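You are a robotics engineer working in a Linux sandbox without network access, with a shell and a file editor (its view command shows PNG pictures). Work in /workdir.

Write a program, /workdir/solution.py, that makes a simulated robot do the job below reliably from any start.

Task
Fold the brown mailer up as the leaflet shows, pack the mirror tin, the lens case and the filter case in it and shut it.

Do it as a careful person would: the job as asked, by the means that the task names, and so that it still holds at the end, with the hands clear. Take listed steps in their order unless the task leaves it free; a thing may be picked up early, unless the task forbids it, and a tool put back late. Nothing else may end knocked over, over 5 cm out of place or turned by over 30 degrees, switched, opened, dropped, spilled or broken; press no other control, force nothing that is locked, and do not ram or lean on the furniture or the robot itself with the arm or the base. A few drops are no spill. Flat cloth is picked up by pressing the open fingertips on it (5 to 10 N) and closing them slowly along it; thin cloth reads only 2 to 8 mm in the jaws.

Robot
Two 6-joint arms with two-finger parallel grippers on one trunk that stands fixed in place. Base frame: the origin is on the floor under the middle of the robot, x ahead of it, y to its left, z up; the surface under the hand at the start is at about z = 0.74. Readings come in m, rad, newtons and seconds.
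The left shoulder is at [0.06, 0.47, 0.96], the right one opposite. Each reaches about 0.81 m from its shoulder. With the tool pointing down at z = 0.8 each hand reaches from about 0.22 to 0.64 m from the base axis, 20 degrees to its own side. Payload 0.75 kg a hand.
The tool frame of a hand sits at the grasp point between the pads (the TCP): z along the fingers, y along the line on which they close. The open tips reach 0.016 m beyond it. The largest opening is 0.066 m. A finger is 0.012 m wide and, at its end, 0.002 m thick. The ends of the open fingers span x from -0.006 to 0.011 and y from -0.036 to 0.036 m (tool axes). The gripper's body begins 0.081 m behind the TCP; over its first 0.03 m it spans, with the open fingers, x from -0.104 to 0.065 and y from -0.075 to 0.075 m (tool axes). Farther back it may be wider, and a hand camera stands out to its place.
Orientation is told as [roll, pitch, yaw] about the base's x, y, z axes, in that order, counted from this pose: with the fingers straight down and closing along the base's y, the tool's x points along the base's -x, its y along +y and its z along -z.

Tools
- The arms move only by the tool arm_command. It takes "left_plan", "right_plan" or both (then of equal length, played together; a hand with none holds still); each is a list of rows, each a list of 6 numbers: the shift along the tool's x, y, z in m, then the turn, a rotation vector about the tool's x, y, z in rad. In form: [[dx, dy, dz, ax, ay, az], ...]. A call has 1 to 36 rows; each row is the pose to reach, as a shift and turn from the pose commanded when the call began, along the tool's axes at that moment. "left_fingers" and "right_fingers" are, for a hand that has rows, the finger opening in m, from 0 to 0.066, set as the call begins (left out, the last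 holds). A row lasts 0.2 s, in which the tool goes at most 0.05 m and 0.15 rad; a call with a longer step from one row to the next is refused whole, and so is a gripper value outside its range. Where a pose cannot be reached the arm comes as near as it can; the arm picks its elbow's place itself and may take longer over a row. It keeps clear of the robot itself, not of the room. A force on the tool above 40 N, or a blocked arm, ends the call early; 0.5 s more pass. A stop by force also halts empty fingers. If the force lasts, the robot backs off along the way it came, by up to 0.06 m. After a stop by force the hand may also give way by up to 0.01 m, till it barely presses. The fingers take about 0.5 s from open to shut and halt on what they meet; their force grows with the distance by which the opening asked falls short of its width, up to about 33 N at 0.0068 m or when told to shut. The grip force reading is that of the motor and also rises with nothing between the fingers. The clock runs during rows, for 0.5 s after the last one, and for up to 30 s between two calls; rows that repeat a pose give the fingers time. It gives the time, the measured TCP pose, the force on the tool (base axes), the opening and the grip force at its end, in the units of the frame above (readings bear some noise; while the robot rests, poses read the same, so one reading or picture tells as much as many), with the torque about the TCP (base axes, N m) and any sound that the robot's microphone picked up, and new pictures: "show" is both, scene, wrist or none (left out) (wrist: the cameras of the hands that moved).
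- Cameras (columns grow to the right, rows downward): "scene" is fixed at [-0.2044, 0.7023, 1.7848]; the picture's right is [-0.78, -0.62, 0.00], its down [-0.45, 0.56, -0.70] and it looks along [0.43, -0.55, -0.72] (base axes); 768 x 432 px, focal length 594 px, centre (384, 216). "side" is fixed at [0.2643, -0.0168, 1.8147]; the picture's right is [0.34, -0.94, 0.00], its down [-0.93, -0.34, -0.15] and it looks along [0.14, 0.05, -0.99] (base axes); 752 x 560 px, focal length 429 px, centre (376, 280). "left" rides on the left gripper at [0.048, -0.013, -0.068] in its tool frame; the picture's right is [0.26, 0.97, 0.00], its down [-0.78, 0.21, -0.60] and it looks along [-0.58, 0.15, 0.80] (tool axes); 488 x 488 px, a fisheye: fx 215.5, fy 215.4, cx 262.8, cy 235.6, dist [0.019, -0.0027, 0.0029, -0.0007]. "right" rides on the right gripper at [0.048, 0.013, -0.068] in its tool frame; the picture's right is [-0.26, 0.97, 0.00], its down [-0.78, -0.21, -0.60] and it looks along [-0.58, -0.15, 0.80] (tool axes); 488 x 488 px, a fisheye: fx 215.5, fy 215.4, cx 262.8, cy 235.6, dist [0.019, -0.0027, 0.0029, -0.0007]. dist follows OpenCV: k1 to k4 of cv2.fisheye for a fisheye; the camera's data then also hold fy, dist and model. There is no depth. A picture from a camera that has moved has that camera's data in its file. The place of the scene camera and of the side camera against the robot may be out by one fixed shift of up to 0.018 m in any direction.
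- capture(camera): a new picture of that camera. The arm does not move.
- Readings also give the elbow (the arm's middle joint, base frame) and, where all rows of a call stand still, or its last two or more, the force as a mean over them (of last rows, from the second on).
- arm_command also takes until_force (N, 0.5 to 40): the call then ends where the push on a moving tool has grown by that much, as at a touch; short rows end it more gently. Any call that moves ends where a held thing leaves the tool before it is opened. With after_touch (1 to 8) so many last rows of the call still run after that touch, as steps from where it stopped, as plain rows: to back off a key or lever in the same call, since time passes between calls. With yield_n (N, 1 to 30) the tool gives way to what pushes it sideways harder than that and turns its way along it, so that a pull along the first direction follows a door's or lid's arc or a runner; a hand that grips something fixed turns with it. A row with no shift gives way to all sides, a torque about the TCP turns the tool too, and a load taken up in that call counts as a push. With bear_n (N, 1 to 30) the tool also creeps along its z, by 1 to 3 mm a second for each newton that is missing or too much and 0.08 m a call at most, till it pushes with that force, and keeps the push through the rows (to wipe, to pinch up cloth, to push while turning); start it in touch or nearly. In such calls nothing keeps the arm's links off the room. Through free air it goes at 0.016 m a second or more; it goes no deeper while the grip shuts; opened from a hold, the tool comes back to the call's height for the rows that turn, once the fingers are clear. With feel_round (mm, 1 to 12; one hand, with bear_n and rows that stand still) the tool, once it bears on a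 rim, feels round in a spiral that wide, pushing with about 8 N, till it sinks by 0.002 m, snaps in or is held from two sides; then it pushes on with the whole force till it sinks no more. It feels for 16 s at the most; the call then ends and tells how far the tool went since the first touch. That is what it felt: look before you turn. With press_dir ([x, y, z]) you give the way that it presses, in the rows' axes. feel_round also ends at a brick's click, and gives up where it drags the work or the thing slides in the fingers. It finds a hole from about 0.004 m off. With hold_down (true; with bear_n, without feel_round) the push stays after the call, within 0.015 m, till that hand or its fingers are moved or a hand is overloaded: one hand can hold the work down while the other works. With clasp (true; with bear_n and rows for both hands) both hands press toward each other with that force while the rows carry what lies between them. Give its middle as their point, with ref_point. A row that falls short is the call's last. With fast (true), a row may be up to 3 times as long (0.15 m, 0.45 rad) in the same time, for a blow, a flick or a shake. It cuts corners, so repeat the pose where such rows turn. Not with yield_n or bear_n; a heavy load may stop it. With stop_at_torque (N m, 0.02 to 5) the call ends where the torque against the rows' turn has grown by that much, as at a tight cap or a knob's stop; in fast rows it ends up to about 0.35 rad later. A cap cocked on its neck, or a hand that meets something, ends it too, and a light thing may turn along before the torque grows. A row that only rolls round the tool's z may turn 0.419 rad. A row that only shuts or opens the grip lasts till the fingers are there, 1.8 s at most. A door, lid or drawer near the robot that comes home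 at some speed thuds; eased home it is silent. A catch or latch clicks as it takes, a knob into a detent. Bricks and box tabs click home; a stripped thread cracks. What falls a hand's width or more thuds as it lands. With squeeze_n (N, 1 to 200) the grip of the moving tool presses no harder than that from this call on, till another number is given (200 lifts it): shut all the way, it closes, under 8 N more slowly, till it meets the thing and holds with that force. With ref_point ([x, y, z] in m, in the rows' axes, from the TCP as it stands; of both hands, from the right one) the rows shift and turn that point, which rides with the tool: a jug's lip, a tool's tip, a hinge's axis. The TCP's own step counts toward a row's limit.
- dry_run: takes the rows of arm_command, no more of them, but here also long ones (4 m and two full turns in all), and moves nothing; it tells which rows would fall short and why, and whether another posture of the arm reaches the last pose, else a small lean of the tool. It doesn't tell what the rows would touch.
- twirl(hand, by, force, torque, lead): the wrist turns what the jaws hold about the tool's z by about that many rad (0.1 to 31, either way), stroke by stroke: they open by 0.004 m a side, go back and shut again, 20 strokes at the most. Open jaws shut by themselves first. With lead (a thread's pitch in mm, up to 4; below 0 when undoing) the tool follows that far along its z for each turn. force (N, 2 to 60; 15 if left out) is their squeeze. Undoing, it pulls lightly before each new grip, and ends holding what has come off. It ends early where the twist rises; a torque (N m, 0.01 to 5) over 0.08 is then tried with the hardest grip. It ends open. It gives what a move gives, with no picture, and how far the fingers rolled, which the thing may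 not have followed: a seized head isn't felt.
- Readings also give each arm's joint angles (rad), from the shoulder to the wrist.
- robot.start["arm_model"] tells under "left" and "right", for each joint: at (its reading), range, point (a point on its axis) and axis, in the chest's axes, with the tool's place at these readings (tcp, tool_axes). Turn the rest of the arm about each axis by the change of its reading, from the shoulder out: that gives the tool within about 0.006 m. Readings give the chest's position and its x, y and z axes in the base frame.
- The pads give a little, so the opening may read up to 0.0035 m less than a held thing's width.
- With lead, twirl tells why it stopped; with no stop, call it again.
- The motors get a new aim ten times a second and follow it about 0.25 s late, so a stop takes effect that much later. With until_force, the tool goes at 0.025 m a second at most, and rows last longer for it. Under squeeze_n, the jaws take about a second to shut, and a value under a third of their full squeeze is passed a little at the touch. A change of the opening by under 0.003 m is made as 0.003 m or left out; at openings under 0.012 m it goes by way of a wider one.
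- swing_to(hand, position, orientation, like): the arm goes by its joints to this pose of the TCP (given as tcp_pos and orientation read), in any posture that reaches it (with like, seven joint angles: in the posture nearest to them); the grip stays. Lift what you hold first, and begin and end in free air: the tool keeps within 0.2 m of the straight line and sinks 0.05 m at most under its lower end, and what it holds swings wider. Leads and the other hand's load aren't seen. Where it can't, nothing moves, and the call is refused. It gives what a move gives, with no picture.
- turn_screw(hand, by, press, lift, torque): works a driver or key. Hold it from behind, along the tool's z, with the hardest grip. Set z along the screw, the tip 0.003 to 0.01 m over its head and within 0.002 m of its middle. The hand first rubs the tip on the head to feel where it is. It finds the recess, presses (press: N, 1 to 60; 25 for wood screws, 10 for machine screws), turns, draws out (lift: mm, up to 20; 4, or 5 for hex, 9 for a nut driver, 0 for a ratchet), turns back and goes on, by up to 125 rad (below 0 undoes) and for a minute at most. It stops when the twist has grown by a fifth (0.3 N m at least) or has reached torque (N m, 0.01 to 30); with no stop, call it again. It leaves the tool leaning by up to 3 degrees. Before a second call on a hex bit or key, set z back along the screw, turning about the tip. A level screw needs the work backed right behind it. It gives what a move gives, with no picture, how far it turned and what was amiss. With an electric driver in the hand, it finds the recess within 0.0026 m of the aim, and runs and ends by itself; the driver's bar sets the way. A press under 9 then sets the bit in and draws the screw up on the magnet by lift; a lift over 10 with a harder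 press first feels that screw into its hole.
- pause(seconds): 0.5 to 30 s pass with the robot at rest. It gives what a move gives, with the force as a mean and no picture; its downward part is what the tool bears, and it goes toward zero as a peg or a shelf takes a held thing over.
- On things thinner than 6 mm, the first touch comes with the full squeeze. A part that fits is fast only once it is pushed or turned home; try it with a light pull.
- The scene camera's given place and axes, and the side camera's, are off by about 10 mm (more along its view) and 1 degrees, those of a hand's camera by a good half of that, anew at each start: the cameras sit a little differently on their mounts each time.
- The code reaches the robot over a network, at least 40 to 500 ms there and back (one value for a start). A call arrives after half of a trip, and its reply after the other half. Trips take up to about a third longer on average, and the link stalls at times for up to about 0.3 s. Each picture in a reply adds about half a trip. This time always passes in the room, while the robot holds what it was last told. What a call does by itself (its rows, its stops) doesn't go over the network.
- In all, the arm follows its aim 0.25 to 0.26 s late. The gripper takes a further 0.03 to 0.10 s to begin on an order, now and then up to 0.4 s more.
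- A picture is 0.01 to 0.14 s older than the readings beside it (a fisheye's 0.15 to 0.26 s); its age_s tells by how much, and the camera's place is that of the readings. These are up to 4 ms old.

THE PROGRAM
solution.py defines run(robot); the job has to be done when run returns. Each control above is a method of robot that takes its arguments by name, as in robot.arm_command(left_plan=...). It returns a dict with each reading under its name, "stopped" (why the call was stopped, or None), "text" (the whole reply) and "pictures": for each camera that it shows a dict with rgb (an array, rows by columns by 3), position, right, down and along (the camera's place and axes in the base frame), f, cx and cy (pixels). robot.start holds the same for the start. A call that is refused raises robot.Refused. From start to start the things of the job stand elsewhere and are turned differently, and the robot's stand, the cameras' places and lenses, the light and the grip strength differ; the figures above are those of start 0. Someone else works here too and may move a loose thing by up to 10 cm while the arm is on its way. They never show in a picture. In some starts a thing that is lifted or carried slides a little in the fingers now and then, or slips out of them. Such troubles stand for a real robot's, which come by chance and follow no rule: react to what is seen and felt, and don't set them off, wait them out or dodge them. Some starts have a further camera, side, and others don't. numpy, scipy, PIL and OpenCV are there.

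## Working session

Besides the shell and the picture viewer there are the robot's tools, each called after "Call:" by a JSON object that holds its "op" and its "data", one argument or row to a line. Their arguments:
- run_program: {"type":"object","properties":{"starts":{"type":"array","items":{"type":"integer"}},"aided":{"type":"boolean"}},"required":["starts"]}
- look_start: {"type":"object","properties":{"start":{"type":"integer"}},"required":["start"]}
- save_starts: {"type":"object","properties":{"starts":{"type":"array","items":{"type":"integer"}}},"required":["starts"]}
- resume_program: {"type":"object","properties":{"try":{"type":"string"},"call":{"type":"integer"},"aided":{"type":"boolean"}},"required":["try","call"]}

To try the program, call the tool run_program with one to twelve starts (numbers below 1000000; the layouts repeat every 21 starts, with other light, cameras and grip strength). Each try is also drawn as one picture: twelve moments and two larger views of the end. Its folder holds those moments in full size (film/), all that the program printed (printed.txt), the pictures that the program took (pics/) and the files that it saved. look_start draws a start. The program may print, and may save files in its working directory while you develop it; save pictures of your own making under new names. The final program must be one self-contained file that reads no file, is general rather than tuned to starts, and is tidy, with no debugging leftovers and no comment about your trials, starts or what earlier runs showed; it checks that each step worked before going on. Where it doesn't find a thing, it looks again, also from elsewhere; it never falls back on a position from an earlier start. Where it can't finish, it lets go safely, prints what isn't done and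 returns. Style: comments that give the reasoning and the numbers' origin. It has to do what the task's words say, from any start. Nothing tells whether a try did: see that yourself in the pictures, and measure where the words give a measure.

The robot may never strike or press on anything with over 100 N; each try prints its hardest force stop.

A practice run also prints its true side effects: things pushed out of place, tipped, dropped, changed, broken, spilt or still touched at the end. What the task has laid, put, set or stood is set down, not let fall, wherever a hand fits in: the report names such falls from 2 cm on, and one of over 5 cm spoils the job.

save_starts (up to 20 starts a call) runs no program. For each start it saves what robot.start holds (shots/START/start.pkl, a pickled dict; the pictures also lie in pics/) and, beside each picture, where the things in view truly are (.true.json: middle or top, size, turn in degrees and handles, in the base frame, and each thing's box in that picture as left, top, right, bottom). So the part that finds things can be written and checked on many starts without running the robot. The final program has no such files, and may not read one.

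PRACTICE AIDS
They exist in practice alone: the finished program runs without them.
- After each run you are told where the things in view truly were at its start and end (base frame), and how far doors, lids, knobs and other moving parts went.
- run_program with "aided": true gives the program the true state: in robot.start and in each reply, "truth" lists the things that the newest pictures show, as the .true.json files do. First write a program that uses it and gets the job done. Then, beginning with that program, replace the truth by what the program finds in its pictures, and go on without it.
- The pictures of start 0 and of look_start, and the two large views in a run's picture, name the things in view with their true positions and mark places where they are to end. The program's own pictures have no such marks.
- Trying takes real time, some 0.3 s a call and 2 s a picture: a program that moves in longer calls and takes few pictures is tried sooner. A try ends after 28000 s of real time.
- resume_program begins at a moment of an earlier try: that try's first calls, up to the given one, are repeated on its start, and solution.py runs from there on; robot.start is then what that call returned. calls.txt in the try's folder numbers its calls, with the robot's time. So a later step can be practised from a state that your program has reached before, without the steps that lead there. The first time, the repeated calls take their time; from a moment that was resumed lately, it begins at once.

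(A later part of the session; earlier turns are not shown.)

```bash
cd /workdir; cat src/g_fold.py
```

```text
# ----------------------------------------------------------------------------------------------------------- folding
#
# A crease resists with about 1 N m for each metre, and springs back by about half: folded to 50 degrees it rests near
# 15, from 100 near 50, from 170 near 90. Held for ten seconds it rests some 10 degrees farther. So each panel is
# folded well past square. The pads do not slide on card, so a fingertip keeps to its panel's own arc.
# In each step F is the hand that folds and G the hand that holds the mailer down. A step returns the angles at which
# it should have left the creases; the pictures then tell whether it did.


@contextmanager
def holding_flat(G, x, y, R, force, fingers, height):
    """Bears on flat card meanwhile. The hand comes and goes a little from the front, past the upright lid."""
    over, near, on = G.tip([x, y - 16, height], R), G.tip([x, y, 16], R), G.tip([x, y, 5], R)
    G.go(over, fingers, travel=True)
    G.go([near, on, G.tip([x, y, 5], R, 0, -force * UP)], step=15)
    yield
    G.go([on, near, over], step=30)


def crease_by_edge(F, crease, y, reach, angle):
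    """Raises a flap that lies flat by friction: the outer pad presses on its free edge and takes it along its arc.

    A fingertip is too blunt to get under 3 mm card, but it does get under the flap as this leaves it.
    """
    R, out, foot = aim(0, 85, 90), A([1., 0, 0]), A([crease, y, 0.])

    def at(p, push=(0, 0, 0)):
        return F.tip(foot + p, R, -OPEN / 2, push)

    F.go(at(out * (reach + 9) + 90 * UP), OPEN, travel=True)
    F.go(at(out * (reach + 9) + 10 * UP), step=30)
    F.go([at(out * (reach + 9)), at(out * (reach + 9), -7 * UP)], step=5, hold=1)
    foot[2] = np.clip(F.where(-OPEN / 2)[2], -4, 2)     # the tip's height is read to 3 mm only, so the table is felt
    plan = [at(out * (reach + 9), -3 * UP)] + [at(out * reach, -3 * UP - 3 * out)]
    plan += [at(out * reach, -3 * UP - 8 * out)] * 2 + [at(out * reach, -8 * out)]
    for c, s in map(cs, np.arange(5, angle + 1, 5)):
        plan.append(at(out * (reach * c + CARD / 2 * s) + UP * reach * s, -8 * (out * c + UP * s)))
    F.go(plan, step=6, hold=8)
    F.go([at(out * (reach + 12) + 45 * UP), at(out * (reach + 25) + 80 * UP)])


def wall_point(side, x, angle, r, behind):
    """A point r from the crease of the front (side -1) or back wall (+1), so far behind its middle plane."""
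    c, s = cs(angle)
    return A([x, side * (HALF_WIDTH + r * c + behind * s), CARD / 2 + r * s - behind * c])


def crease_wing(F, G, mailer):
    """A lid wing is the way in under the lid, by which the back wall is raised."""
    with holding_flat(G, 40, 172, aim(10, 62), 18, 0, 90):
        crease_by_edge(F, WING_CREASE, 172, WING, 50)
    return {F.hand + ' wing': 16}


# The back wall's angle, and for the finger under the lid: its x, its slope, the hand's turn about the crease and the
# wrist's rise. The hand flattens as it gets room, lags in its turn to spare the wrist, and rises to clear the table.
LIFT = A([(0, 94, 29, 0, 0), (7, 92, 28, 6, 0), (14, 86, 24, 11, 0), (22, 78, 18, 18, 0), (35, 72, 10, 28, 0),
          (70, 72, 6, 56, 0), (90, 72, 0, 75, 0), (110, 72, -8, 83, 5), (130, 72, -14, 86, 12), (155, 72, -24, 86, 21)])


def under_lid(F, angle, r, force=0.):
    x, slope, turn, lift = (np.interp(angle, LIFT[:, 0], LIFT[:, i]) for i in (1, 2, 3, 4))
    c, s = cs(angle)
    return F.tip(wall_point(1, x, angle, r, 0), rot_y(-lift) @ rot_x(turn) @ aim(0, slope, 90), -OPEN / 2,
                 force * A([0, -s, c]))


def lift_back(F, G, mailer):
    """While the pull is upward the base itself has to be held; the holder comes from the front to clear the lid."""
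    with holding_flat(G, 35, 0, aim(-72, 50), 16, OPEN, 60):
        if mailer['back'] < 12:
            chisel = aim(0, 29, 90)
            F.go(F.tip([145, 170, 70], chisel, -OPEN / 2), OPEN, travel=True)
            F.go(F.tip([145, 170, 12], chisel, -OPEN / 2))
            F.go([F.tip([x, y, z], chisel, -OPEN / 2) for x, y, z in ((140, 168, 2), (120, 168, 1), (94, 166, 2))], step=8)
        else:
            F.go([backed(under_lid(F, mailer['back'] - 8, 115), 70, up) for up in (40, 0)], OPEN, travel=True)
            F.go(under_lid(F, mailer['back'] - 8, 115))
        F.go([under_lid(F, angle, 115, 1.5) for angle in (7, 14, 22, 35, 50, 65, 80, 93) if angle > mailer['back']], step=10)
        F.go([under_lid(F, angle, 115) for angle in (80, 65, 50, 34)], step=15)
        F.go([backed(under_lid(F, 34, 115), 80), backed(under_lid(F, 34, 115), 90, 60)], step=30)
    return dict(back=40)


def fold_back(F, G, mailer):
    """The lid now comes down over the base, so the holder stands aside, on the side wall's crease."""
    start, r = min(mailer['back'], 85), 100
    with holding_flat(G, 147, 10, aim(0, 55), 24, OPEN, 55):
        F.go([backed(under_lid(F, start - 12, r), 90, up) for up in (50, 0)], OPEN, travel=True)
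        F.go(under_lid(F, start - 12, r))
        # Past about 150 degrees the ears bear on the side walls and stop it.
        F.go([under_lid(F, angle, r, 2) for angle in (50, 65, 80, 95, 110, 122, 134, 144, 152) if angle > start], step=12)
        F.rig.call('pause', seconds=15)
        F.go([under_lid(F, angle, r) for angle in (135, 120, 105, 90, 75, 68)], step=15)
        F.go(backed(under_lid(F, 68, r), 95))
    return dict(back=85, lid=10)


def crease_front(F, G, mailer):
    """One fingertip stands on the base by the crease, the other grips the front wall's edge, and the hand tips over."""
    def stand(z, tilt, force=0., inside=4., half=OPEN / 2):
        return F.tip([22, inside - HALF_WIDTH, z], rot_x(tilt) @ aim(0, 90), -half, -force * UP)

    F.go(stand(100, 2.4), OPEN, travel=True)
    F.go(stand(12, 2.4), step=30)
    F.go([stand(3, 2.4), stand(3, 2.4, 16)], step=5, hold=1)
    F.go(stand(3, 2.4, 16), WALL - 4, hold=5, squeeze_n=15)
    half = F.rig.opening(F.hand) / 2
    F.go(stand(3, -32, 16, 4 - OPEN / 2 + half, half), turn=3.5, hold=6)
    F.go(stand(3, -10, 10, 4 - OPEN / 2 + half, half), turn=6)
    F.go([stand(3, -10), stand(3, -10), stand(70, -10)], OPEN, squeeze_n=200)
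    return dict(front=12)


def behind_front(F, x, opening, angle, force=0., out=0.):
    """Up to 85 degrees the front pad carries the wall's edge; from there its tip pushes on the wall's face."""
    c, s = cs(angle)
    R = rot_x(np.interp(angle, (30, 80, 100, 170), (15, 12, 12, 25))) @ aim(0, 78)
    under = np.interp(angle, (12, 45), (10, 8))
    if angle <= 85:
        p = A([x, -HALF_WIDTH - WALL * c - CARD / 2 * s - out + under * .22, WALL * s - under])
    else:
        p = wall_point(-1, x, angle, 48, CARD / 2) + [0, -out, 1.3]
    push = np.interp(angle, (12, 40), (0, 1)) * A([0, s, c]) + np.interp(angle, (45, 80), (1.7, 0)) * A([0, c, -s])
    return F.tip(p, R, opening / 2, force * push)


def lift_front(F, G, mailer):
    at, start = partial(behind_front, F, 35, OPEN), max(12, mailer['front'] - 3)
    with holding_flat(G, 60, -15, aim(0, 58), 22, 0, 110):
        F.go(backed(at(start, out=9), 0, 70), OPEN, travel=True)
        F.go(at(start, out=9), step=15)
        F.go([at(angle, 3) for angle in (start, start, 20, 28, 36, 45, 55, 65, 75, 85, 97) if angle >= start], step=8)
        F.go([at(85), at(65), at(45, out=8), backed(at(45, out=8), 0, 50)], step=15)
    return dict(front=43)


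def fold_front(F, G, mailer):
    """The wall now comes down over the base, so the holder stands aside, and the push is as near it as can be."""
    at, start = partial(behind_front, F, -30, 24), min(mailer['front'], 85)
    with holding_flat(G, 149, 0, aim(0, 52), 27, OPEN, 100):
        F.go([F.tip([60, -75, 110], aim(0, 70)), backed(at(start, out=8), 0, 40)], 24, travel=True)
        F.go(at(start, out=8))
        F.go([at(angle, 3) for angle in (38, 50, 62, 74, 85, 95, 105, 115, 130, 142, 155, 165) if angle > start], step=8)
        F.rig.call('pause', seconds=15)
        F.go([at(angle) for angle in (150, 135, 120, 100)] + [at(100, out=16), backed(at(100, out=20), 0, 60)], step=12)
    return {'front': 90, 'left front ear': -25, 'right front ear': -25}     # the side walls have bent the ears back


def swing_flap(F, at, pinch, start):
    """Folds an ear or a wing: one finger takes it round, then both pinch it flat on its panel. Gives the pinch's width.

    at(angle, opening, force) is the waypoint with the leading fingertip on the flap, pinch the one about the panel.
    From 110 degrees on the other finger backs the panel, which the flap would else push out of square.
    """
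    p, R, way = at(0, 24, 1.)
    behind = p - way * (14 - .85 * start), R        # clear of the flap's edge, which moves 0.85 mm for each degree
    F.go(backed(behind, 60, 20), 24, travel=True)
    F.go(behind)
    F.go([at(angle, 54, 1.5) for angle in (10, 30, 50, 70, 90, 108)], 54, step=10)
    for angle, opening in ((115, 35), (135, 28), (152, 20)):
        F.go(at(angle, opening, 1.5), opening, step=5, squeeze_n=15)
    F.go(pinch, 2, step=7, hold=9)
    width = F.rig.opening(F.hand)
    F.go([pinch, pinch, at(130, 54), at(110, 54), at(90, 54), backed(at(80, 54), 60)], 54, step=12, squeeze_n=200)
    return width


def finger_gap(angle):
    """From a flap's middle plane to the fingertip: at first the pad's length meets the flap's edge, then the tip."""
    return np.interp(angle, (-30, 25, 60, 130, 170), (14, 5, 2, 1.5, 1.5))


def holding_base(G):
    """An ear jams on the side wall if its own wall leans in past square. This holder prevents that as well: the back of
    its half open finger stops the front wall, the end of its rail stops the lid."""
    return holding_flat(G, 22, -13, aim(0, 58), 18, 30, 110)


def fold_ear(wall, F, G, mailer):
    # The hand lies flat under the lid's wing for the back ear; for the front ear its wrist needs it steeper.
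    side, height, R, start = (1, 32, aim(0, 26), 0) if wall == 'back' else (-1, 23, aim(5, 46), -27)
    foot = A([0, side * HALF_WIDTH, CARD / 2])

    def at(angle, opening, force=0.):
        c, s = cs(angle)
        gap = finger_gap(angle) + (side < 0) * np.interp(angle, (0, 40, 90, 150), (1, 4, 1, 0))
        lean = rot_x(side * (np.interp(angle, (60, 110), (np.clip(mailer[wall], 70, 86), 85)) - 90))
        return F.tip(foot + lean @ [EAR_CREASE + 33 * c + gap * s, side * (gap * c - 33 * s), height],
                     lean @ R if side > 0 else R, side * opening / 2, force * A([-s, -side * c, 0]))

    with holding_base(G):
        width = swing_flap(F, at, F.tip(foot + [63, -side * CARD / 2, height], R), start)
    return {f'{F.hand} {wall} ear': 94 if 2 * CARD - .5 < width < 4 * CARD else 30}     # two cards, if it came along


@contextmanager
def holding_front(G, x, wall, force):
    """Pinches the front wall, sets it square and bears down on it meanwhile."""
    def at(z, y=-HALF_WIDTH, force=0.):
        return G.tip([x + (z - 42) * .3, y, z], aim(0, 60), 0, -force * UP)

    y, aside = wall_point(-1, 0, wall, 42, 0)[1], G.tip([170, -80, 110], aim(0, 60))
    G.go([aside, at(76, -80)], 30, travel=True)
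    G.go([at(70, y), at(42, y)])
    G.go(at(42), 0, hold=4, squeeze_n=200)
    G.go(at(42, force=force), hold=1)
    yield
    G.go(at(42), hold=1)
    G.go(at(42), 30, hold=2)
    G.go([at(72), at(76, -80), aside], step=30)


def carry(goal, F, G, mailer):
    """Slides the mailer by its front wall, once no panel is left that lies flat."""
    with holding_front(F, -20, mailer['front'], 0):
        F.anchor(goal)
    return goal


@contextmanager
def holding_ear(G, wall):
    """Pinches the back ear, or the finished side wall round it, and bears down, which pulls the back wall square."""
    def at(wall, force=0.):
        lean = rot_x(wall - 90)
        return G.tip(A([EAR_CREASE, HALF_WIDTH, CARD / 2]) + lean @ [0, -26, 26], lean @ rot_x(30) @ aim(0, 90, -90), 0,
                     -force * UP)

    aside = G.tip([170, -30, 115], rot_x(20) @ aim(0, 80, -90))
    G.go([aside, backed(at(wall), 70)], 30, travel=True)
    G.go(at(wall))
    G.go(at(wall), 0, hold=4, squeeze_n=200)
    G.go(at(91, 12), step=4, turn=3.5, hold=1)
    yield
    G.go(at(90), hold=1)
    G.go(at(90), 30, hold=2)
    G.go([backed(at(90), 70), aside], step=30)


def lid_point(x, lid, s, inside=0.):
    """A point s along the lid from its crease and so far off its inner face; lid is 0 upright and 90 shut."""
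    c, n = cs(lid)
    return A([x, HALF_WIDTH - s * n - inside * c, CARD / 2 + WALL + s * c - inside * n])


def lean_lid(F, G, mailer):
    """Grips a wing, and twists the lid and then the wing back a little: a wing that leans in catches on the side wall.

    A push would bend the back wall rather than the lid, and spin the mailer.
    """
    def at(lid, wing=0., wall=mailer['back']):
        upright = rot_x(wall - 90 + lid)
        flap = upright @ rot_z(-wing)
        return F.tip(wall_point(1, 0, 180 - wall, WALL, 0) + upright @ [WING_CREASE, 0, 55] + flap @ [14, 0, 0],
                     flap @ aim(3, 14))

    lid = mailer['lid']
    with holding_base(G):
        F.go(backed(at(lid), 70), OPEN, travel=True)
        F.go(at(lid))
        F.go(at(lid), 0, hold=5, squeeze_n=200)
        if lid > 0:
            F.go(at(-36, 0, mailer['back'] + 5), step=8, turn=4, hold=5)
        F.go([at(-5), at(-5, -17)], step=8, turn=5, hold=5)
        F.go(at(-5))
        F.go([at(-5)] * 3 + [backed(at(-5), 70)], 44)
    return {'lid': -4, F.hand + ' wing': 0}


def crease_side(F, G, mailer):
    with holding_front(G, 50, mailer['front'], 16):
        crease_by_edge(F, HALF_LENGTH + OUTER + TOP, -25, INNER, 55)
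    return {'front': 90, F.hand + ' top': 7, F.hand + ' inner': 7}


def on_inner(F, outer, top, inner, r, slope, opening=0., force=0., down=0.):
    """The leading fingertip on the inner wall, r from its crease, for these angles of the side's three creases."""
    total = outer + top + inner
    x, z = (A([HALF_LENGTH, CARD / 2]) + OUTER * A(cs(outer)) + TOP * A(cs(outer + top)) + r * A(cs(total))
            + np.interp(total, (13, 75, 130, 170), (7, 3.7, 3.7, 1.5)) * A(cs(total - 90)))
    c, s = cs(total + 90)
    tilt = np.interp(outer, (0, 54, 74, 89), (0, 12, 12, 25))     # to the front, to clear the upright lid
    return F.tip([x, -12, z], rot_x(tilt) @ aim(0, slope, 90), opening / 2, force * A([c, 0, s]) - down * UP)


def lift_side(F, G, mailer):
    """A fingertip far out under the inner wall lifts the whole side, which then rests half way up."""
    at, R = partial(on_inner, F), aim(0, 50, 90)
    with holding_front(G, 50, mailer['front'], 16):
        F.go(F.tip([223, -15, 75], R), 0, travel=True)
        F.go([F.tip([223, -15, 10], R), F.tip([223, -15, 2.5], R)])
        F.go([F.tip([209, -15, 2.5], R), F.tip([204, -15, 14], R, 0, [-2, 0, 1]), at(0, 7, 38, 45, 50, 0, 2)], step=6)
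        F.go([at(outer, 7, inner, 45, slope, 0, 2) for outer, inner, slope in (
            (8, 36, 50), (16, 32, 50), (26, 28, 50), (36, 26, 50), (47, 25, 55), (58, 25, 62), (70, 25, 72),
            (82, 25, 76), (92, 25, 78))], step=12)
        F.go([at(outer, 3, 15, 45, slope) for outer, slope in ((75, 68), (55, 52), (30, 42))]
             + [backed(at(30, 3, 15, 45, 42), 40, 40)], step=25)
    return side_wall(F.hand, HALF_UP)


ASTRIDE = rot_x(23) @ aim(0, 90, 90)        # a finger on either side of a side wall, the hand clear of the upright lid


def roll_side(F, G, mailer):
    """Stands the outer wall up, rolls the inner wall over the ears and locks it."""
    def on_outer(angle):
        x, z = A([HALF_LENGTH, CARD / 2]) + 50 * A(cs(angle)) + 2 * A(cs(angle - 90))
        return F.tip([x, -12, z], aim(4, max(angle - 30, 27), 90), -15)

    outer, top, inner = (mailer[f'{F.hand} {strip}'] for strip in STRIPS)
    if top + inner < 60:
        # The push is close to the narrow top strip, so that this is folded too and not only the inner wall.
        opening, first = 40, on_inner(F, min(outer - 10, 45), 3, 15, 17, 40, 40)
        rising = [on_inner(F, angle, 5, 20, 17, slope, 40, 1.5) for angle, slope in ((45, 43), (60, 53), (75, 68), (91, 80))]
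        rolling = (35, 28, 85), (60, 34, 88), (85, 42, 90)
    else:       # once it has been rolled, the inner wall lies too flat to stand the outer one up by
        opening, first = 30, on_outer(outer - 14)
        rising, rolling = [on_outer(angle) for angle in (60, 75, 91)], [(85, 42, 90)]
    # The ear of a back wall that leans out stands too high for the top strip to fold over it.
    with holding_ear(G, mailer['back']):
        F.go(backed(first, 50, 30 if top + inner < 60 else 0), opening, travel=True)
        F.go(first)
        F.go(rising, step=8)
        F.go([on_inner(F, 91, *angles, 18, slope, opening, 2, 2) for *angles, slope in rolling], step=5)
        # With the other finger behind the outer wall, the hand wipes the inner wall down and pinches it at its foot.
        clicks = F.rig.clicks
        for z, opening in ((36, 36), (24, 34), (13, 32)):
            F.go(F.tip([83 + (36 - z) / 23, -8, z], ASTRIDE), opening, step=5)
        F.go(F.tip([90, -8, 12], ASTRIDE), 0, step=2, hold=5, squeeze_n=14)
    F.go(F.tip([87, -8, 13], ASTRIDE), 20, hold=2, squeeze_n=200)
    return dict(click_home(F, clicks), back=89)


def lock_side(F, G, mailer):
    """For a side wall that stands but was not heard to click."""
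    F.go([F.tip([170, -25, 115], ASTRIDE), F.tip([88, -25, 105], ASTRIDE)], 40, travel=True)
    return click_home(F, F.rig.clicks)


def click_home(F, clicks):
    """The tab stands over its slot. Gripped at the top and rolled inward, the inner wall sinks till it clicks."""
    def rolled(angle, force=0.):
        return F.tip(A([93., -8, 53]) + rot_y(-angle) @ [-3, 0, -4], rot_y(-angle) @ ASTRIDE, 0, -force * UP)

    F.go(F.tip([88, -8, 49], ASTRIDE), step=8, hold=1)
    F.go(rolled(0), 0, hold=8, squeeze_n=17)
    for angle in (8, 14, 20):       # farther, the hand only levers itself up
        F.go(rolled(angle, 6), turn=2.3, hold=1)
        if F.rig.clicks > clicks:
            break
    # A wall that has not caught springs open, and would wedge between half open fingers.
    F.go(rolled(angle), OPEN, hold=3, squeeze_n=200)
    F.go([rolled(10), F.tip([90, -25, 105], ASTRIDE), F.tip([170, -25, 115], ASTRIDE)])
    return side_wall(F.hand, LOCKED)


@contextmanager
def pressing_side(G, x):
    """Bears on a side wall's top strip meanwhile, from outside and low, which leaves the lid its way."""
    def at(x, z, force=0.):
        return G.tip([x, -12, z], aim(3, 24), 0, -force * UP)

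    G.go(at(140, 100), 0, travel=True)
    G.go([at(x, 76), at(x, 65.5), at(x, 65.5, 23)], step=12, hold=1)
    yield
    G.go([at(x, 66), at(96, 78), at(170, 100)])


def slide(goal, F, G, mailer):
    """Once both side walls are locked, a hand bears on each, and together they take the mailer to the goal."""
    def at(hand, place, x, z, push=(0., 0., 0.)):
        return *Side(F.rig, hand, spot(*on_table(place, (x * MIRROR[hand], -12)))).tip([0, 0, z], aim(3, 24))[:2], A(push)

    places = way_to(goal, mailer)
    plans = {}
    for hand in HANDS:
        pushes = dragging_pushes(A([on_table(place, (88.5 * MIRROR[hand], -12)) for place in places]))
        plans[hand] = ([at(hand, mailer, 88.5, z) for z in (76, 65.5)] + [at(hand, mailer, 88.5, 65.5, -8 * UP)] * 2
                       + [at(hand, place, 88.5, 65.5, push) for place, push in zip(places, pushes)]
                       + [at(hand, goal, x, z) for x, z in ((88.5, 66), (96, 78), (170, 100))])
    F.rig.move({hand: at(hand, mailer, 140, 100) for hand in HANDS}, dict.fromkeys(HANDS, 0), travel=True)
    F.rig.move(plans, step=12)
    return goal


def seat_side(F, G, mailer):
    """The tab clicks with the top strip still 10 degrees short. A finger across its inner edge presses it level."""
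    with pressing_side(F, 79):
        F.rig.call('pause', seconds=1)
    return {}


def lid_angle(mailer):
    """0 upright and 90 shut, however the back wall leans."""
    return mailer['lid'] + mailer['back'] - 90


def tuck_point(x, lid, tuck, r, inside=0.):
    c, n = cs(lid + tuck)
    return lid_point(x, lid, LID) + [0, -r * n - inside * c, r * c - inside * n]


def fold_wing(F, G, mailer):
    lid = lid_angle(mailer)
    R = rot_x(lid) @ aim(0, 15)

    def at(angle, opening, force=0.):
        (c, s), gap = cs(angle), finger_gap(angle)
        return F.tip(lid_point(WING_CREASE + 33 * c + gap * s, lid, 48, 33 * s - gap * c), R, opening / 2,
                     force * A([-s, -c, 0]))

    with holding_front(G, -35, mailer['front'], 18):        # across the middle, near the push, or the mailer would spin
        swing_flap(F, at, F.tip(lid_point(55, lid, 48, CARD / 2), R), min(mailer[F.hand + ' wing'], 0) - 6)
    return {F.hand + ' wing': 94}


def fold_tuck(F, G, mailer):
    """A push would only tip the lid, whose crease is as soft. So the flap is gripped from the side and twisted."""
    lid, start = lid_angle(mailer), mailer['tuck']

    def at(angle, x=62):
        return F.tip(tuck_point(x, lid, angle, 35), rot_x(lid + angle) @ aim(0, 12, 180))

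    with pressing_side(G, 88.5):
        F.go(at(start, 160), 40, travel=True)
        F.go(at(start))
        F.go(at(start), 0, hold=4, squeeze_n=200)
        F.go([at(angle) for angle in np.linspace(start, 108, 11)], hold=10)
        F.go([at(angle) for angle in (90, 75, 62, 54)])
        F.go(at(54), 24, hold=2)
        F.go(at(54, 160))
    return dict(tuck=50)


def shut_lid(F, G, mailer):
    """The front finger brings the lid down by its flap. With the rear one on the lid, the jaws then curl the flap in."""
    x = -30     # toward the holder, so that the mailer does not spin

    def on_flap(lid, tuck, r, force=0., gap=3.):
        c, n = cs(lid + tuck)
        # The upright lid's far side is in reach of a flatter hand only; later the camera has to clear the ridge.
        R = aim(4, np.interp(lid, (0, 30), (40, 66)))
        return F.tip(tuck_point(x, lid, tuck, r, -gap), R, 29, force * A([0, -c, -n]))

    def astride(lid, tuck):
        """A fingertip on either slope of the ridge: the waypoint and the opening."""
        front, rear = tuck_point(x, lid, tuck, 37, -2.5), lid_point(x, lid, 55, -2.5)
        _, y, z = rear - front
        c, n = cs(lid)
        return F.tip((front + rear) / 2, rot_x(heading((y, z))) @ aim(0, 66), 0, 2.5 * A([0, -c, -n])), np.hypot(y, z)

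    def on_lid(lid, tilt, force):
        c, n = cs(lid)
        return F.tip(lid_point(x, lid, 55, -3), rot_x(tilt) @ aim(0, 66), -32, force * A([0, -c, -n]))

    lid, tuck, aside = lid_angle(mailer), mailer['tuck'], F.tip([170, 10, 215], aim(0, 66))
    if lid < 62 or tuck < 80:
        with pressing_side(G, 88.5):
            F.go([aside, on_flap(lid, tuck - 20, 41, gap=14)], 58, travel=True)
            # The lid is let run ahead of the flap at first, or the fingertip would slide toward the crease.
            F.go([on_flap(lid + (44 - lid) * u + 8 * np.sin(np.pi * u), tuck + (92 - tuck) * u, 41 - 3 * u, 3.5 * min(3 * u, 1))
                  for u in np.linspace(0, 1, 7)], step=8)
            # The flap's tip reaches the front wall's top with the lid at 60 degrees. From 105 degrees on it passes
            # inside, at 121 it jams on the wings.
            for angle in (102, 116):
                F.go(*astride(45, angle), hold=2)
            F.go([astride(angle, 116)[0] for angle in (52, 57, 62, 67)], step=6, turn=4)
            F.go(on_lid(69, 10, 3), 64, hold=2)
    else:
        F.go([aside, backed(on_lid(lid, 0, 0), 0, 30)], 64, travel=True)
    F.go([on_lid(angle, 0, force) for angle, force in ((76, 4), (82, 4), (88, 5), (92, 10))], step=6, hold=8)
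    F.go([on_lid(90, 0, 0), F.tip([25, -40, 130], aim(0, 66))])
    return dict(lid=90, tuck=89, back=90)
```

```bash
cd /workdir; cat src/h_job.py
```

```text
# ----------------------------------------------------------------------------------------------------------- the job

# The flat blank lies near the robot so that its lid clears the leaflet. With the back wall up it moves out, to give
# the hands room between the front wall and the robot's stand.
FLAT_SPOT, WORK_SPOT = spot(315., 0.), spot(390., 0.)
WORK_ZONE = 345.        # to either side: the side wall's edge, an open hand beyond it and half a thing

HOME = (170, 0, 135), aim(0, 50)        # each camera looks at the mailer from its side
PROFILE = (118, -100, 70), aim(-80, 70)         # and along a side wall, which shows its strips and the back ear
OVERVIEW = (230, 0, 230), aim(0, 65)
OUTLOOKS = [((480, 0, 260), aim(0, 80)), ((330, 120, 260), aim(-30, 75)), ((330, -60, 260), aim(0, 85, 60))]
# Poses round the blank that turn each joint far enough to tell its offset from the others.
TOUR = [((150, 0, 130), aim(0, 50)), ((150, 0, 100), aim(0, 28)), ((120, 20, 120), aim(0, 45, 90)),
        ((60, 20, 130), aim(0, 85, 90)), ((50, 0, 130), aim(0, 80)), ((60, -10, 130), rot_x(10) @ aim(0, 85, -90))]
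ROUNDS = 'right', 'right', 'left', 'left', 'right', 'left'      # the hand that folds, attempt by attempt


def in_reach(points):
    return (points[..., 0] > 190) & (points[..., 0] < 680) & (points[..., 1] > -520)


class Job:
    def __init__(self, robot):
        self.rig = Rig(robot)
        self.mailer, self.spot = None, FLAT_SPOT
        self.things = {}            # name: x, y and turn, as last seen on the table
        self.packed = {}            # name: x and y in the mailer's frame
        self.sightings, self.places = [], []
        self.profiles = False       # whether each look takes in the side walls' profiles as well
        self.slack = 2              # how far astray the mailer may lie for the next step

    # ---- finding out where things are

    def pictures(self, plans):
        self.rig.move(plans, dict.fromkeys(plans, OPEN), travel=True, hold=2, show='wrist')
        return [View(self.rig.arms[hand], self.rig.last) for hand in plans]

    def pictures_from(self, pose, place=WORK_SPOT):
        return self.pictures({hand: Side(self.rig, hand, place).tip(*pose) for hand in HANDS})

    def survey(self, views=()):
        """Finds the flat blank, calibrates the arms on it and finds the things. Gives the views of the table."""
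        for outlook in OUTLOOKS:
            views = [*views, *self.pictures_from(outlook), *self.pictures_from(OVERVIEW)]
            self.mailer = find_blank(views)
            tour = self.calibrate() if self.mailer else None
            if tour:
                break
            views = []
        else:
            raise Trouble('the flat blank is not to be seen')
        views += tour
        for view in views:
            view.locate()
        for name in THINGS:
            self.search(name, views)
        return views

    def calibrate(self):
        """Each hand in turn looks at the flat blank from all round. Gives the views, or None if they disagree."""
        views = []
        for hand in HANDS:
            y = min(self.mailer['y'], 20) if hand == 'right' else max(self.mailer['y'], -20)
            side = Side(self.rig, hand, spot(np.clip(self.mailer['x'], 330, 400), y))
            for pose in TOUR:
                views += self.pictures({hand: side.tip(*pose)})
            side.go(side.tip(*OVERVIEW), travel=True)
        arms, places = self.rig.arms, self.places + [[self.mailer[key] for key in PLACE]]
        before = {hand: (arm.offsets, arm.mount) for hand, arm in arms.items()}
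        mounts = {hand: fit_mount([view for view in views if view.arm.hand == hand]) for hand in HANDS}
        if not self.sightings:
            for hand in HANDS:
                arms[hand].mount = mounts[hand][0]
        for reaches in ((30, 30, 20, 12, 6, 3), (12, 6, 3, 3)):
            turn, origin, sightings = rot_z(self.mailer['yaw']), A([self.mailer['x'], self.mailer['y'], TABLE]), []
            for view in views:
                view.locate()
                _, ((p, R),), share = fit_mailer([view], self.mailer, {}, (20, 4), reaches)
                if share > .7:
                    sightings.append((view, len(self.places), (turn.T @ (p - origin), turn.T @ R)))
            if min(sum(view.arm.hand == hand for view, _, _ in sightings) for hand in HANDS) < 3:
                break
            places, misses = calibrate(arms, mounts, self.sightings + sightings, places)
            self.mailer = flat_mailer(*places[-1])
        else:
            if np.percentile(misses, 75) < 5:
                self.sightings, self.places = self.sightings + sightings, places.tolist()
                for hand in HANDS:
                    self.rig.take_over(hand)
                return views
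        for hand, arm in arms.items():
            arm.offsets, arm.mount = before[hand]
        return None

    def search(self, name, views=()):
        """Finds a thing on the table in these views, or else in new ones from elsewhere."""
        for pose in (None, *OUTLOOKS, OVERVIEW) if views else (*OUTLOOKS, OVERVIEW):
            views = [*views, *(self.pictures_from(pose) if pose else ())]
            self.things[name] = find_thing(name, views, in_reach)
            if self.things[name] is not None:
                return
        del self.things[name]
        raise Trouble(f'the {name} is not to be seen')

    def look(self, changes):
        """Follows the mailer through a step; if it is not where it should be, searches for it."""
        x, y = pivot(dict(self.mailer, **changes))
        place, found = spot(np.clip(x - 35, 315, 430), np.clip(y, -60, 60)), []
        for hand, arm in self.rig.arms.items():
            if not arm.sure:
                side = Side(self.rig, hand, place)
                side.go(side.tip(*HOME), OPEN, travel=True)
                self.rig.swing(hand, side.tip(*HOME))
        for pose, far in ((HOME, False), (HOME, True), (OVERVIEW, True), (OUTLOOKS[1], True)):
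            views = self.pictures_from(pose, place)
            found.append((*follow_mailer(views, self.mailer, changes, far), views))
            mailer, share, views = max(found, key=lambda fit: fit[1])
            if share > .8:
                break
        if share < .65:
            raise Trouble('the mailer is not to be seen')
        if self.profiles and self.astray(mailer) < 2.5:
            place = {key: mailer[key] for key in PLACE}
            closer, share = follow_mailer(views + self.profile_pictures(place), dict(self.mailer, **place),
                                          dict(changes, **place))
            mailer = closer if share > .65 else mailer
        self.mailer = mailer

    def profile_pictures(self, place):
        sides, over = [Side(self.rig, hand, place) for hand in HANDS], ((150, -100, 135), aim(-55, 70))
        views = self.pictures({side.hand: [side.tip(*over), side.tip(*PROFILE)] for side in sides})
        self.rig.move({side.hand: [side.tip(*over), side.tip(*HOME)] for side in sides}, travel=True)
        return views

    def look_inside(self):
        side = Side(self.rig, 'left' if self.mailer['y'] > 0 else 'right', self.mailer)
        view, = self.pictures({side.hand: side.tip([0, -20, 130], aim(0, 90, -90))})
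        side.go(side.tip([170, -20, 135], aim(0, 80, -70)), travel=True)
        mailer, (view.pose,), _ = fit_mailer([view], self.mailer, dict(x=4, y=4, yaw=1, lid=3), (1.5, .4), (10, 6, 3, 3))
        found = {name: find_thing(name, [view], lambda p: np.all(abs(in_frame(mailer, p)) < [68, 34], -1), packed=True)
                 for name in THINGS}
        self.packed = {name: in_frame(mailer, thing[:2]) for name, thing in found.items() if thing is not None}

    # ---- taking a step

    def attempt(self, step, hand):
        """Takes a step, and looks what has come of it. If it is cut short, the hands let go first."""
        try:
            changes = step(Side(self.rig, hand, self.mailer), Side(self.rig, OTHER[hand], self.mailer), self.mailer)
            self.rig.effort, self.slack = 1., 2
        except Trouble as trouble:
            print(f'A step was broken off: {trouble}.')
            changes, self.slack = {}, 1
            self.rig.back_off(hand)
            self.rig.back_off(OTHER[hand])
        self.look(changes)

    def astray(self, mailer):
        """How far the mailer is off its spot, in units of 12 mm and 3 degrees."""
        return max(np.linalg.norm(pivot(self.spot) - pivot(mailer)) / 12, abs(wrap(self.spot['yaw'] - mailer['yaw'])) / 3)

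    def centre(self):
        """Brings the mailer to its spot if it has strayed from there, turning it by up to 50 degrees at a stroke."""
        for slack in (self.slack, *[1] * 10, 2):
            mailer = self.mailer
            if self.astray(mailer) < slack:
                return
            away, turn = np.linalg.norm(pivot(self.spot) - pivot(mailer)), wrap(self.spot['yaw'] - mailer['yaw'])
            turn = 0 if away > 50 and abs(turn) > 20 else turn / np.ceil(abs(turn) / 50 + 1e-6)
            goal, walls = about(pivot(self.spot), mailer['yaw'] + turn), [mailer[hand + ' outer'] for hand in HANDS]
            if min(walls) >= 80:
                step = partial(slide, goal)
            elif max(walls) > 8 and mailer['front'] > 60:
                step = partial(carry, goal)
            else:
                flat = max(mailer[name] for name in HINGES) < 6
                step = partial(drag, goal, HANDLES if flat else both_halves([(125, 0)]))
            self.attempt(step, 'right' if turn < 0 else 'left')
        raise Trouble('the mailer does not come to its spot')

    def fold(self, step, hand):
        self.centre()
        self.attempt(step, hand)

    def repeat(self, step, hands, done):
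        for hand in hands:
            if not done():
                self.fold(step, hand)
        if not done():
            raise Trouble('the card does not stay folded')

    # ---- handling the things

    @contextmanager
    def carrying(self, grip):
        """Looks at a thing from right above and picks it up. If the way on fails, the thing is put back."""
        name = grip.name
        if name not in self.things:
            self.search(name)
        hand = 'left' if self.things[name][1] > 0 else 'right'
        for _ in range(7):
            before = self.things.pop(name)
            side = grip.frame(self.rig, hand, before)
            if side is None:
                self.things[name] = draw_nearer(self.rig, hand, before)
                continue
            view, = self.pictures({hand: grip.pose(side, 0, 0, 90)})
            thing = find_thing(name, [view], lambda p: np.linalg.norm(p - before[:2], axis=-1) < 150)
            if thing is None:
                self.search(name)
                continue
            self.things[name], side = thing, grip.frame(self.rig, hand, thing)
            if side and np.linalg.norm(thing[:2] - before[:2]) < 25:
                break
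        else:
            raise Trouble(f'the {name} cannot be got at')
        side.go(grip.pose(side, 0, 0, 50), travel=True)
        side.go(grip.pose(side, 0, 0, 0), step=15, hold=1)
        side.go(grip.pose(side, 0, 0, 0), 0, hold=4, squeeze_n=200)
        grip.check(side)
        try:
            side.go(grip.pose(side, 0, 0, LOW), hold=1)
            grip.check(side)
            yield hand
        except Trouble:
            self.rig.take_over(hand)
            p, R = self.rig.pose(hand)
            if self.rig.opening(hand) > 10:
                side.go([(A([*p[:2], TABLE + HIGH + 30]), R), grip.pose(side, 0, 0, HIGH)], travel=True)
                grip.set_down(side)
            raise

    def needed_room(self, plan):
        """How far each cell lies outside what the blank sweeps on its way to its spot and what the hands work in."""
        way, (x, y, _) = pivot(FLAT_SPOT) - pivot(self.mailer), np.moveaxis(plan.points, -1, 0)
        swept = np.linalg.norm(plan.points[..., :2] - pivot(FLAT_SPOT), axis=2) < SWEEP
        for u in np.linspace(0, 1, 5):
            moved = dict(self.mailer, x=self.mailer['x'] + way[0] * u, y=self.mailer['y'] + way[1] * u)
            swept |= footprint(moved, plan.cell, swept.shape) > 0
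        return np.min([clearance(~swept, plan) - 45, abs(y) - WORK_ZONE, x - 280], 0)

    def parking_place(self, name, hand, plan):
        """The nearest place on bare table that is not needed and leaves an open hand room."""
        bare = plan.mean(lambda warm, rosy, light: (abs(warm) < .12) & (abs(rosy) < .12) & (abs(light) < .45)) > .5
        x, y, _ = np.moveaxis(plan.points, -1, 0)
        for other, thing in self.things.items():
            bare[np.hypot(x - thing[0], y - thing[1]) < (48 if other == name else 36)] = other == name
        bare |= footprint(self.mailer, plan.cell, bare.shape) > 0
        room, thing = clearance(cv2.medianBlur(bare.astype(np.uint8), 3), plan), self.things[name]
        cost = np.hypot(x - thing[0], y - thing[1]) + np.hypot(x - 380, abs(y) - 380) + 20 * np.maximum(85 - room, 0)
        cost[(self.needed_room(plan) < 15) | (y * MIRROR[hand] > 0) | (x > 540) | (abs(y) > 590)] = np.inf
        return plan.points[np.unravel_index(cost.argmin(), cost.shape)][:2]

    def park(self, name, plan, F, G, mailer):
        """Leaves a thing out of the way with its length along x, as it is taken for packing."""
        grip = Grip(name)
        with self.carrying(grip) as hand:
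            place = self.parking_place(name, hand, plan)
            side = Side(self.rig, hand, spot(*place))
            side.go(grip.pose(side, 0, 0, LOW), travel=True)
            grip.check(side)
        grip.set_down(side)
        self.things[name] = A([*place, 0.])
        return {}

    def put_in(self, name, F, G, mailer):
        """Sets a thing down in the middle of the widest free stretch, as far as that leaves the fingers room.

        The first two lie toward the lid. The filter case is held by its near end, where the fingers pass them.
        """
        grip, y = (Grip(name, 3, 14), -2) if name == 'filter case' else (Grip(name, 22), 16)
        taken = sorted((x - THINGS[other][1] / 2, x + THINGS[other][1] / 2) for other, (x, _) in self.packed.items())
        gaps = np.reshape([-PACKING_END[name], *np.ravel(taken), PACKING_END[name]], (-1, 2))
        middle = np.clip(max(gaps, key=np.diff).mean(), -24, 24) if taken else -24
        with self.carrying(grip) as hand:
            side, x = Side(self.rig, hand, mailer), middle * MIRROR[hand]
            side.go([grip.pose(side, 215, -10, LOW), grip.pose(side, 175, -10, HIGH)], travel=True)
            grip.check(side)
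            side.go([grip.pose(side, 120, -10, HIGH), grip.pose(side, x, y, HIGH)], travel=True)
            for shift in (0, 4, -4, 8, -8, 0):      # a hand that stays high has the thing on a neighbour's edge
                side.go(grip.pose(side, x + shift, y, 27), step=14)
                grip.check(side)
                side.go(grip.pose(side, x + shift, y, CARD), step=10, hold=1)
                if side.where()[2] < CARD + Grip.HEIGHT + 6:
                    break
        side.go(grip.pose(side, x + shift, y, CARD), grip.width + 6, hold=2)
        side.go([grip.pose(side, x + shift, y, 35), grip.pose(side, x, y, 85)], step=15)
        side.go(grip.pose(side, 170, -10, 110), travel=True)
        return {}

    # ---- the stages

    def lay_out(self):
        """Clears the middle of the table and lays the blank square there. The second round sees it from nearer by."""
        views = [View(arm, self.rig.last) for arm in self.rig.arms.values()]
        for hand in HANDS:
            self.rig.swing(hand, Side(self.rig, hand, WORK_SPOT).tip(*OVERVIEW))
        for first_views in (views, ()):
            plan = Plan(self.survey(first_views), 5, 0)
            self.look({})
            for name in list(THINGS) * 3:
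                if name not in self.things:
                    self.search(name)
                column, row = np.round(plan.cell(self.things[name])).astype(int)
                if self.needed_room(plan)[row, column] < 0:
                    self.attempt(partial(self.park, name, plan), 'left')
            self.centre()

    def back_wall(self):
        for hand in ROUNDS:
            if self.mailer['back'] < 12:
                self.fold(crease_wing, hand)
            if self.mailer['back'] < 28 and max(self.mailer[hand + ' wing'] + 5, self.mailer['back']) > 12:
                self.fold(lift_back, hand)
            if self.mailer['back'] >= 28:
                self.fold(fold_back, hand)
            if self.mailer['back'] > 72:
                self.spot = WORK_SPOT
                return
        raise Trouble('the back wall does not stand')

    def front_wall(self):
        for hand in ROUNDS:
            if self.mailer['front'] < 16:
                self.fold(crease_front, hand)
            if 7 < self.mailer['front'] < 28:
                self.fold(lift_front, hand)
            if self.mailer['front'] >= 28:
                self.fold(fold_front, hand)
            if self.mailer['front'] > 72:
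                return
        raise Trouble('the front wall does not stand')

    def ears(self):
        self.profiles = True
        for hand, wall in product(ROUNDS[1:3], ('front', 'back')):
            self.repeat(partial(fold_ear, wall), [hand] * 4, lambda: self.mailer[f'{hand} {wall} ear'] > 70)

    def side_walls(self):
        for hand in ROUNDS[:4]:
            if self.mailer['lid'] > 3 or self.mailer[hand + ' wing'] > 7:
                self.fold(lean_lid, hand)
        for hand in ROUNDS[1:3]:
            def angle(strip):
                return self.mailer[f'{hand} {strip}']

            clicks = self.rig.clicks
            for _ in range(5):
                if angle('outer') < 8:
                    self.fold(crease_side, hand)
                if angle('outer') < 25 and sum(map(angle, STRIPS)) > 9:
                    self.fold(lift_side, hand)
                if angle('outer') >= 25:
                    self.fold(roll_side if angle('outer') < 80 else lock_side, hand)
                if angle('outer') >= 80:
                    self.fold(seat_side, hand)
                if angle('outer') >= 80 and self.rig.clicks > clicks:
                    break
            if angle('outer') < 80:
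                raise Trouble(f'the {hand} wall does not lock')
        self.profiles = False

    def pack(self):
        """The fingers need 30 mm beside a thing, so the first two are set down short of their ends and pushed there."""
        for name in 'mirror tin', 'lens case', 'filter case':
            for _ in range(6):
                if name not in self.packed:
                    self.fold(partial(self.put_in, name), 'left')
                elif name != 'filter case' and self.may_push(name):
                    self.fold(partial(push_to_end, name, self.packed[name]), 'left' if self.packed[name][0] > 0 else 'right')
                else:
                    break
                self.look_inside()
        if len(self.packed) < len(THINGS):
            raise Trouble(f'only these are seen in the mailer: {", ".join(self.packed)}')

    def may_push(self, name):
        """Whether a packed thing lies short of its end, with its half of the mailer to itself."""
        x = self.packed[name][0]
        return abs(x) + THINGS[name][1] / 2 < PACKING_END[name] - 7 and all(
            other * np.sign(x) < abs(x) - 65 for key, (other, _) in self.packed.items() if key != name)

    def flaps(self):
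        for hand in ROUNDS[1:3]:
            self.repeat(fold_wing, [hand] * 4, lambda: self.mailer[hand + ' wing'] > 84)
        self.repeat(fold_tuck, ROUNDS[2:], lambda: self.mailer['tuck'] > 38)

    def lid(self):
        self.repeat(shut_lid, ROUNDS[2:], lambda: lid_angle(self.mailer) > 87)


def clearance(free, plan):
    """For each cell, the distance to the nearest one that is not free."""
    return cv2.distanceTransform(free.astype(np.uint8), cv2.DIST_L2, 5) * plan.step


STAGES = [('laying the blank out', Job.lay_out), ('the back wall', Job.back_wall), ('the front wall', Job.front_wall),
          ('the ears', Job.ears), ('the side walls', Job.side_walls), ('packing', Job.pack),
          ('the wings and the tuck flap', Job.flaps), ('shutting the lid', Job.lid)]


def run(robot):
    job = Job(robot)
    for number, (_, stage) in enumerate(STAGES):
        try:
            stage(job)
        except Trouble as trouble:      # each step has let go and drawn the hands back by now
            print(f'Stopped, as {trouble}. Not done: {", ".join(name for name, _ in STAGES[number:])}.')
            return
    print('The mailer is folded, packed and shut.')
```

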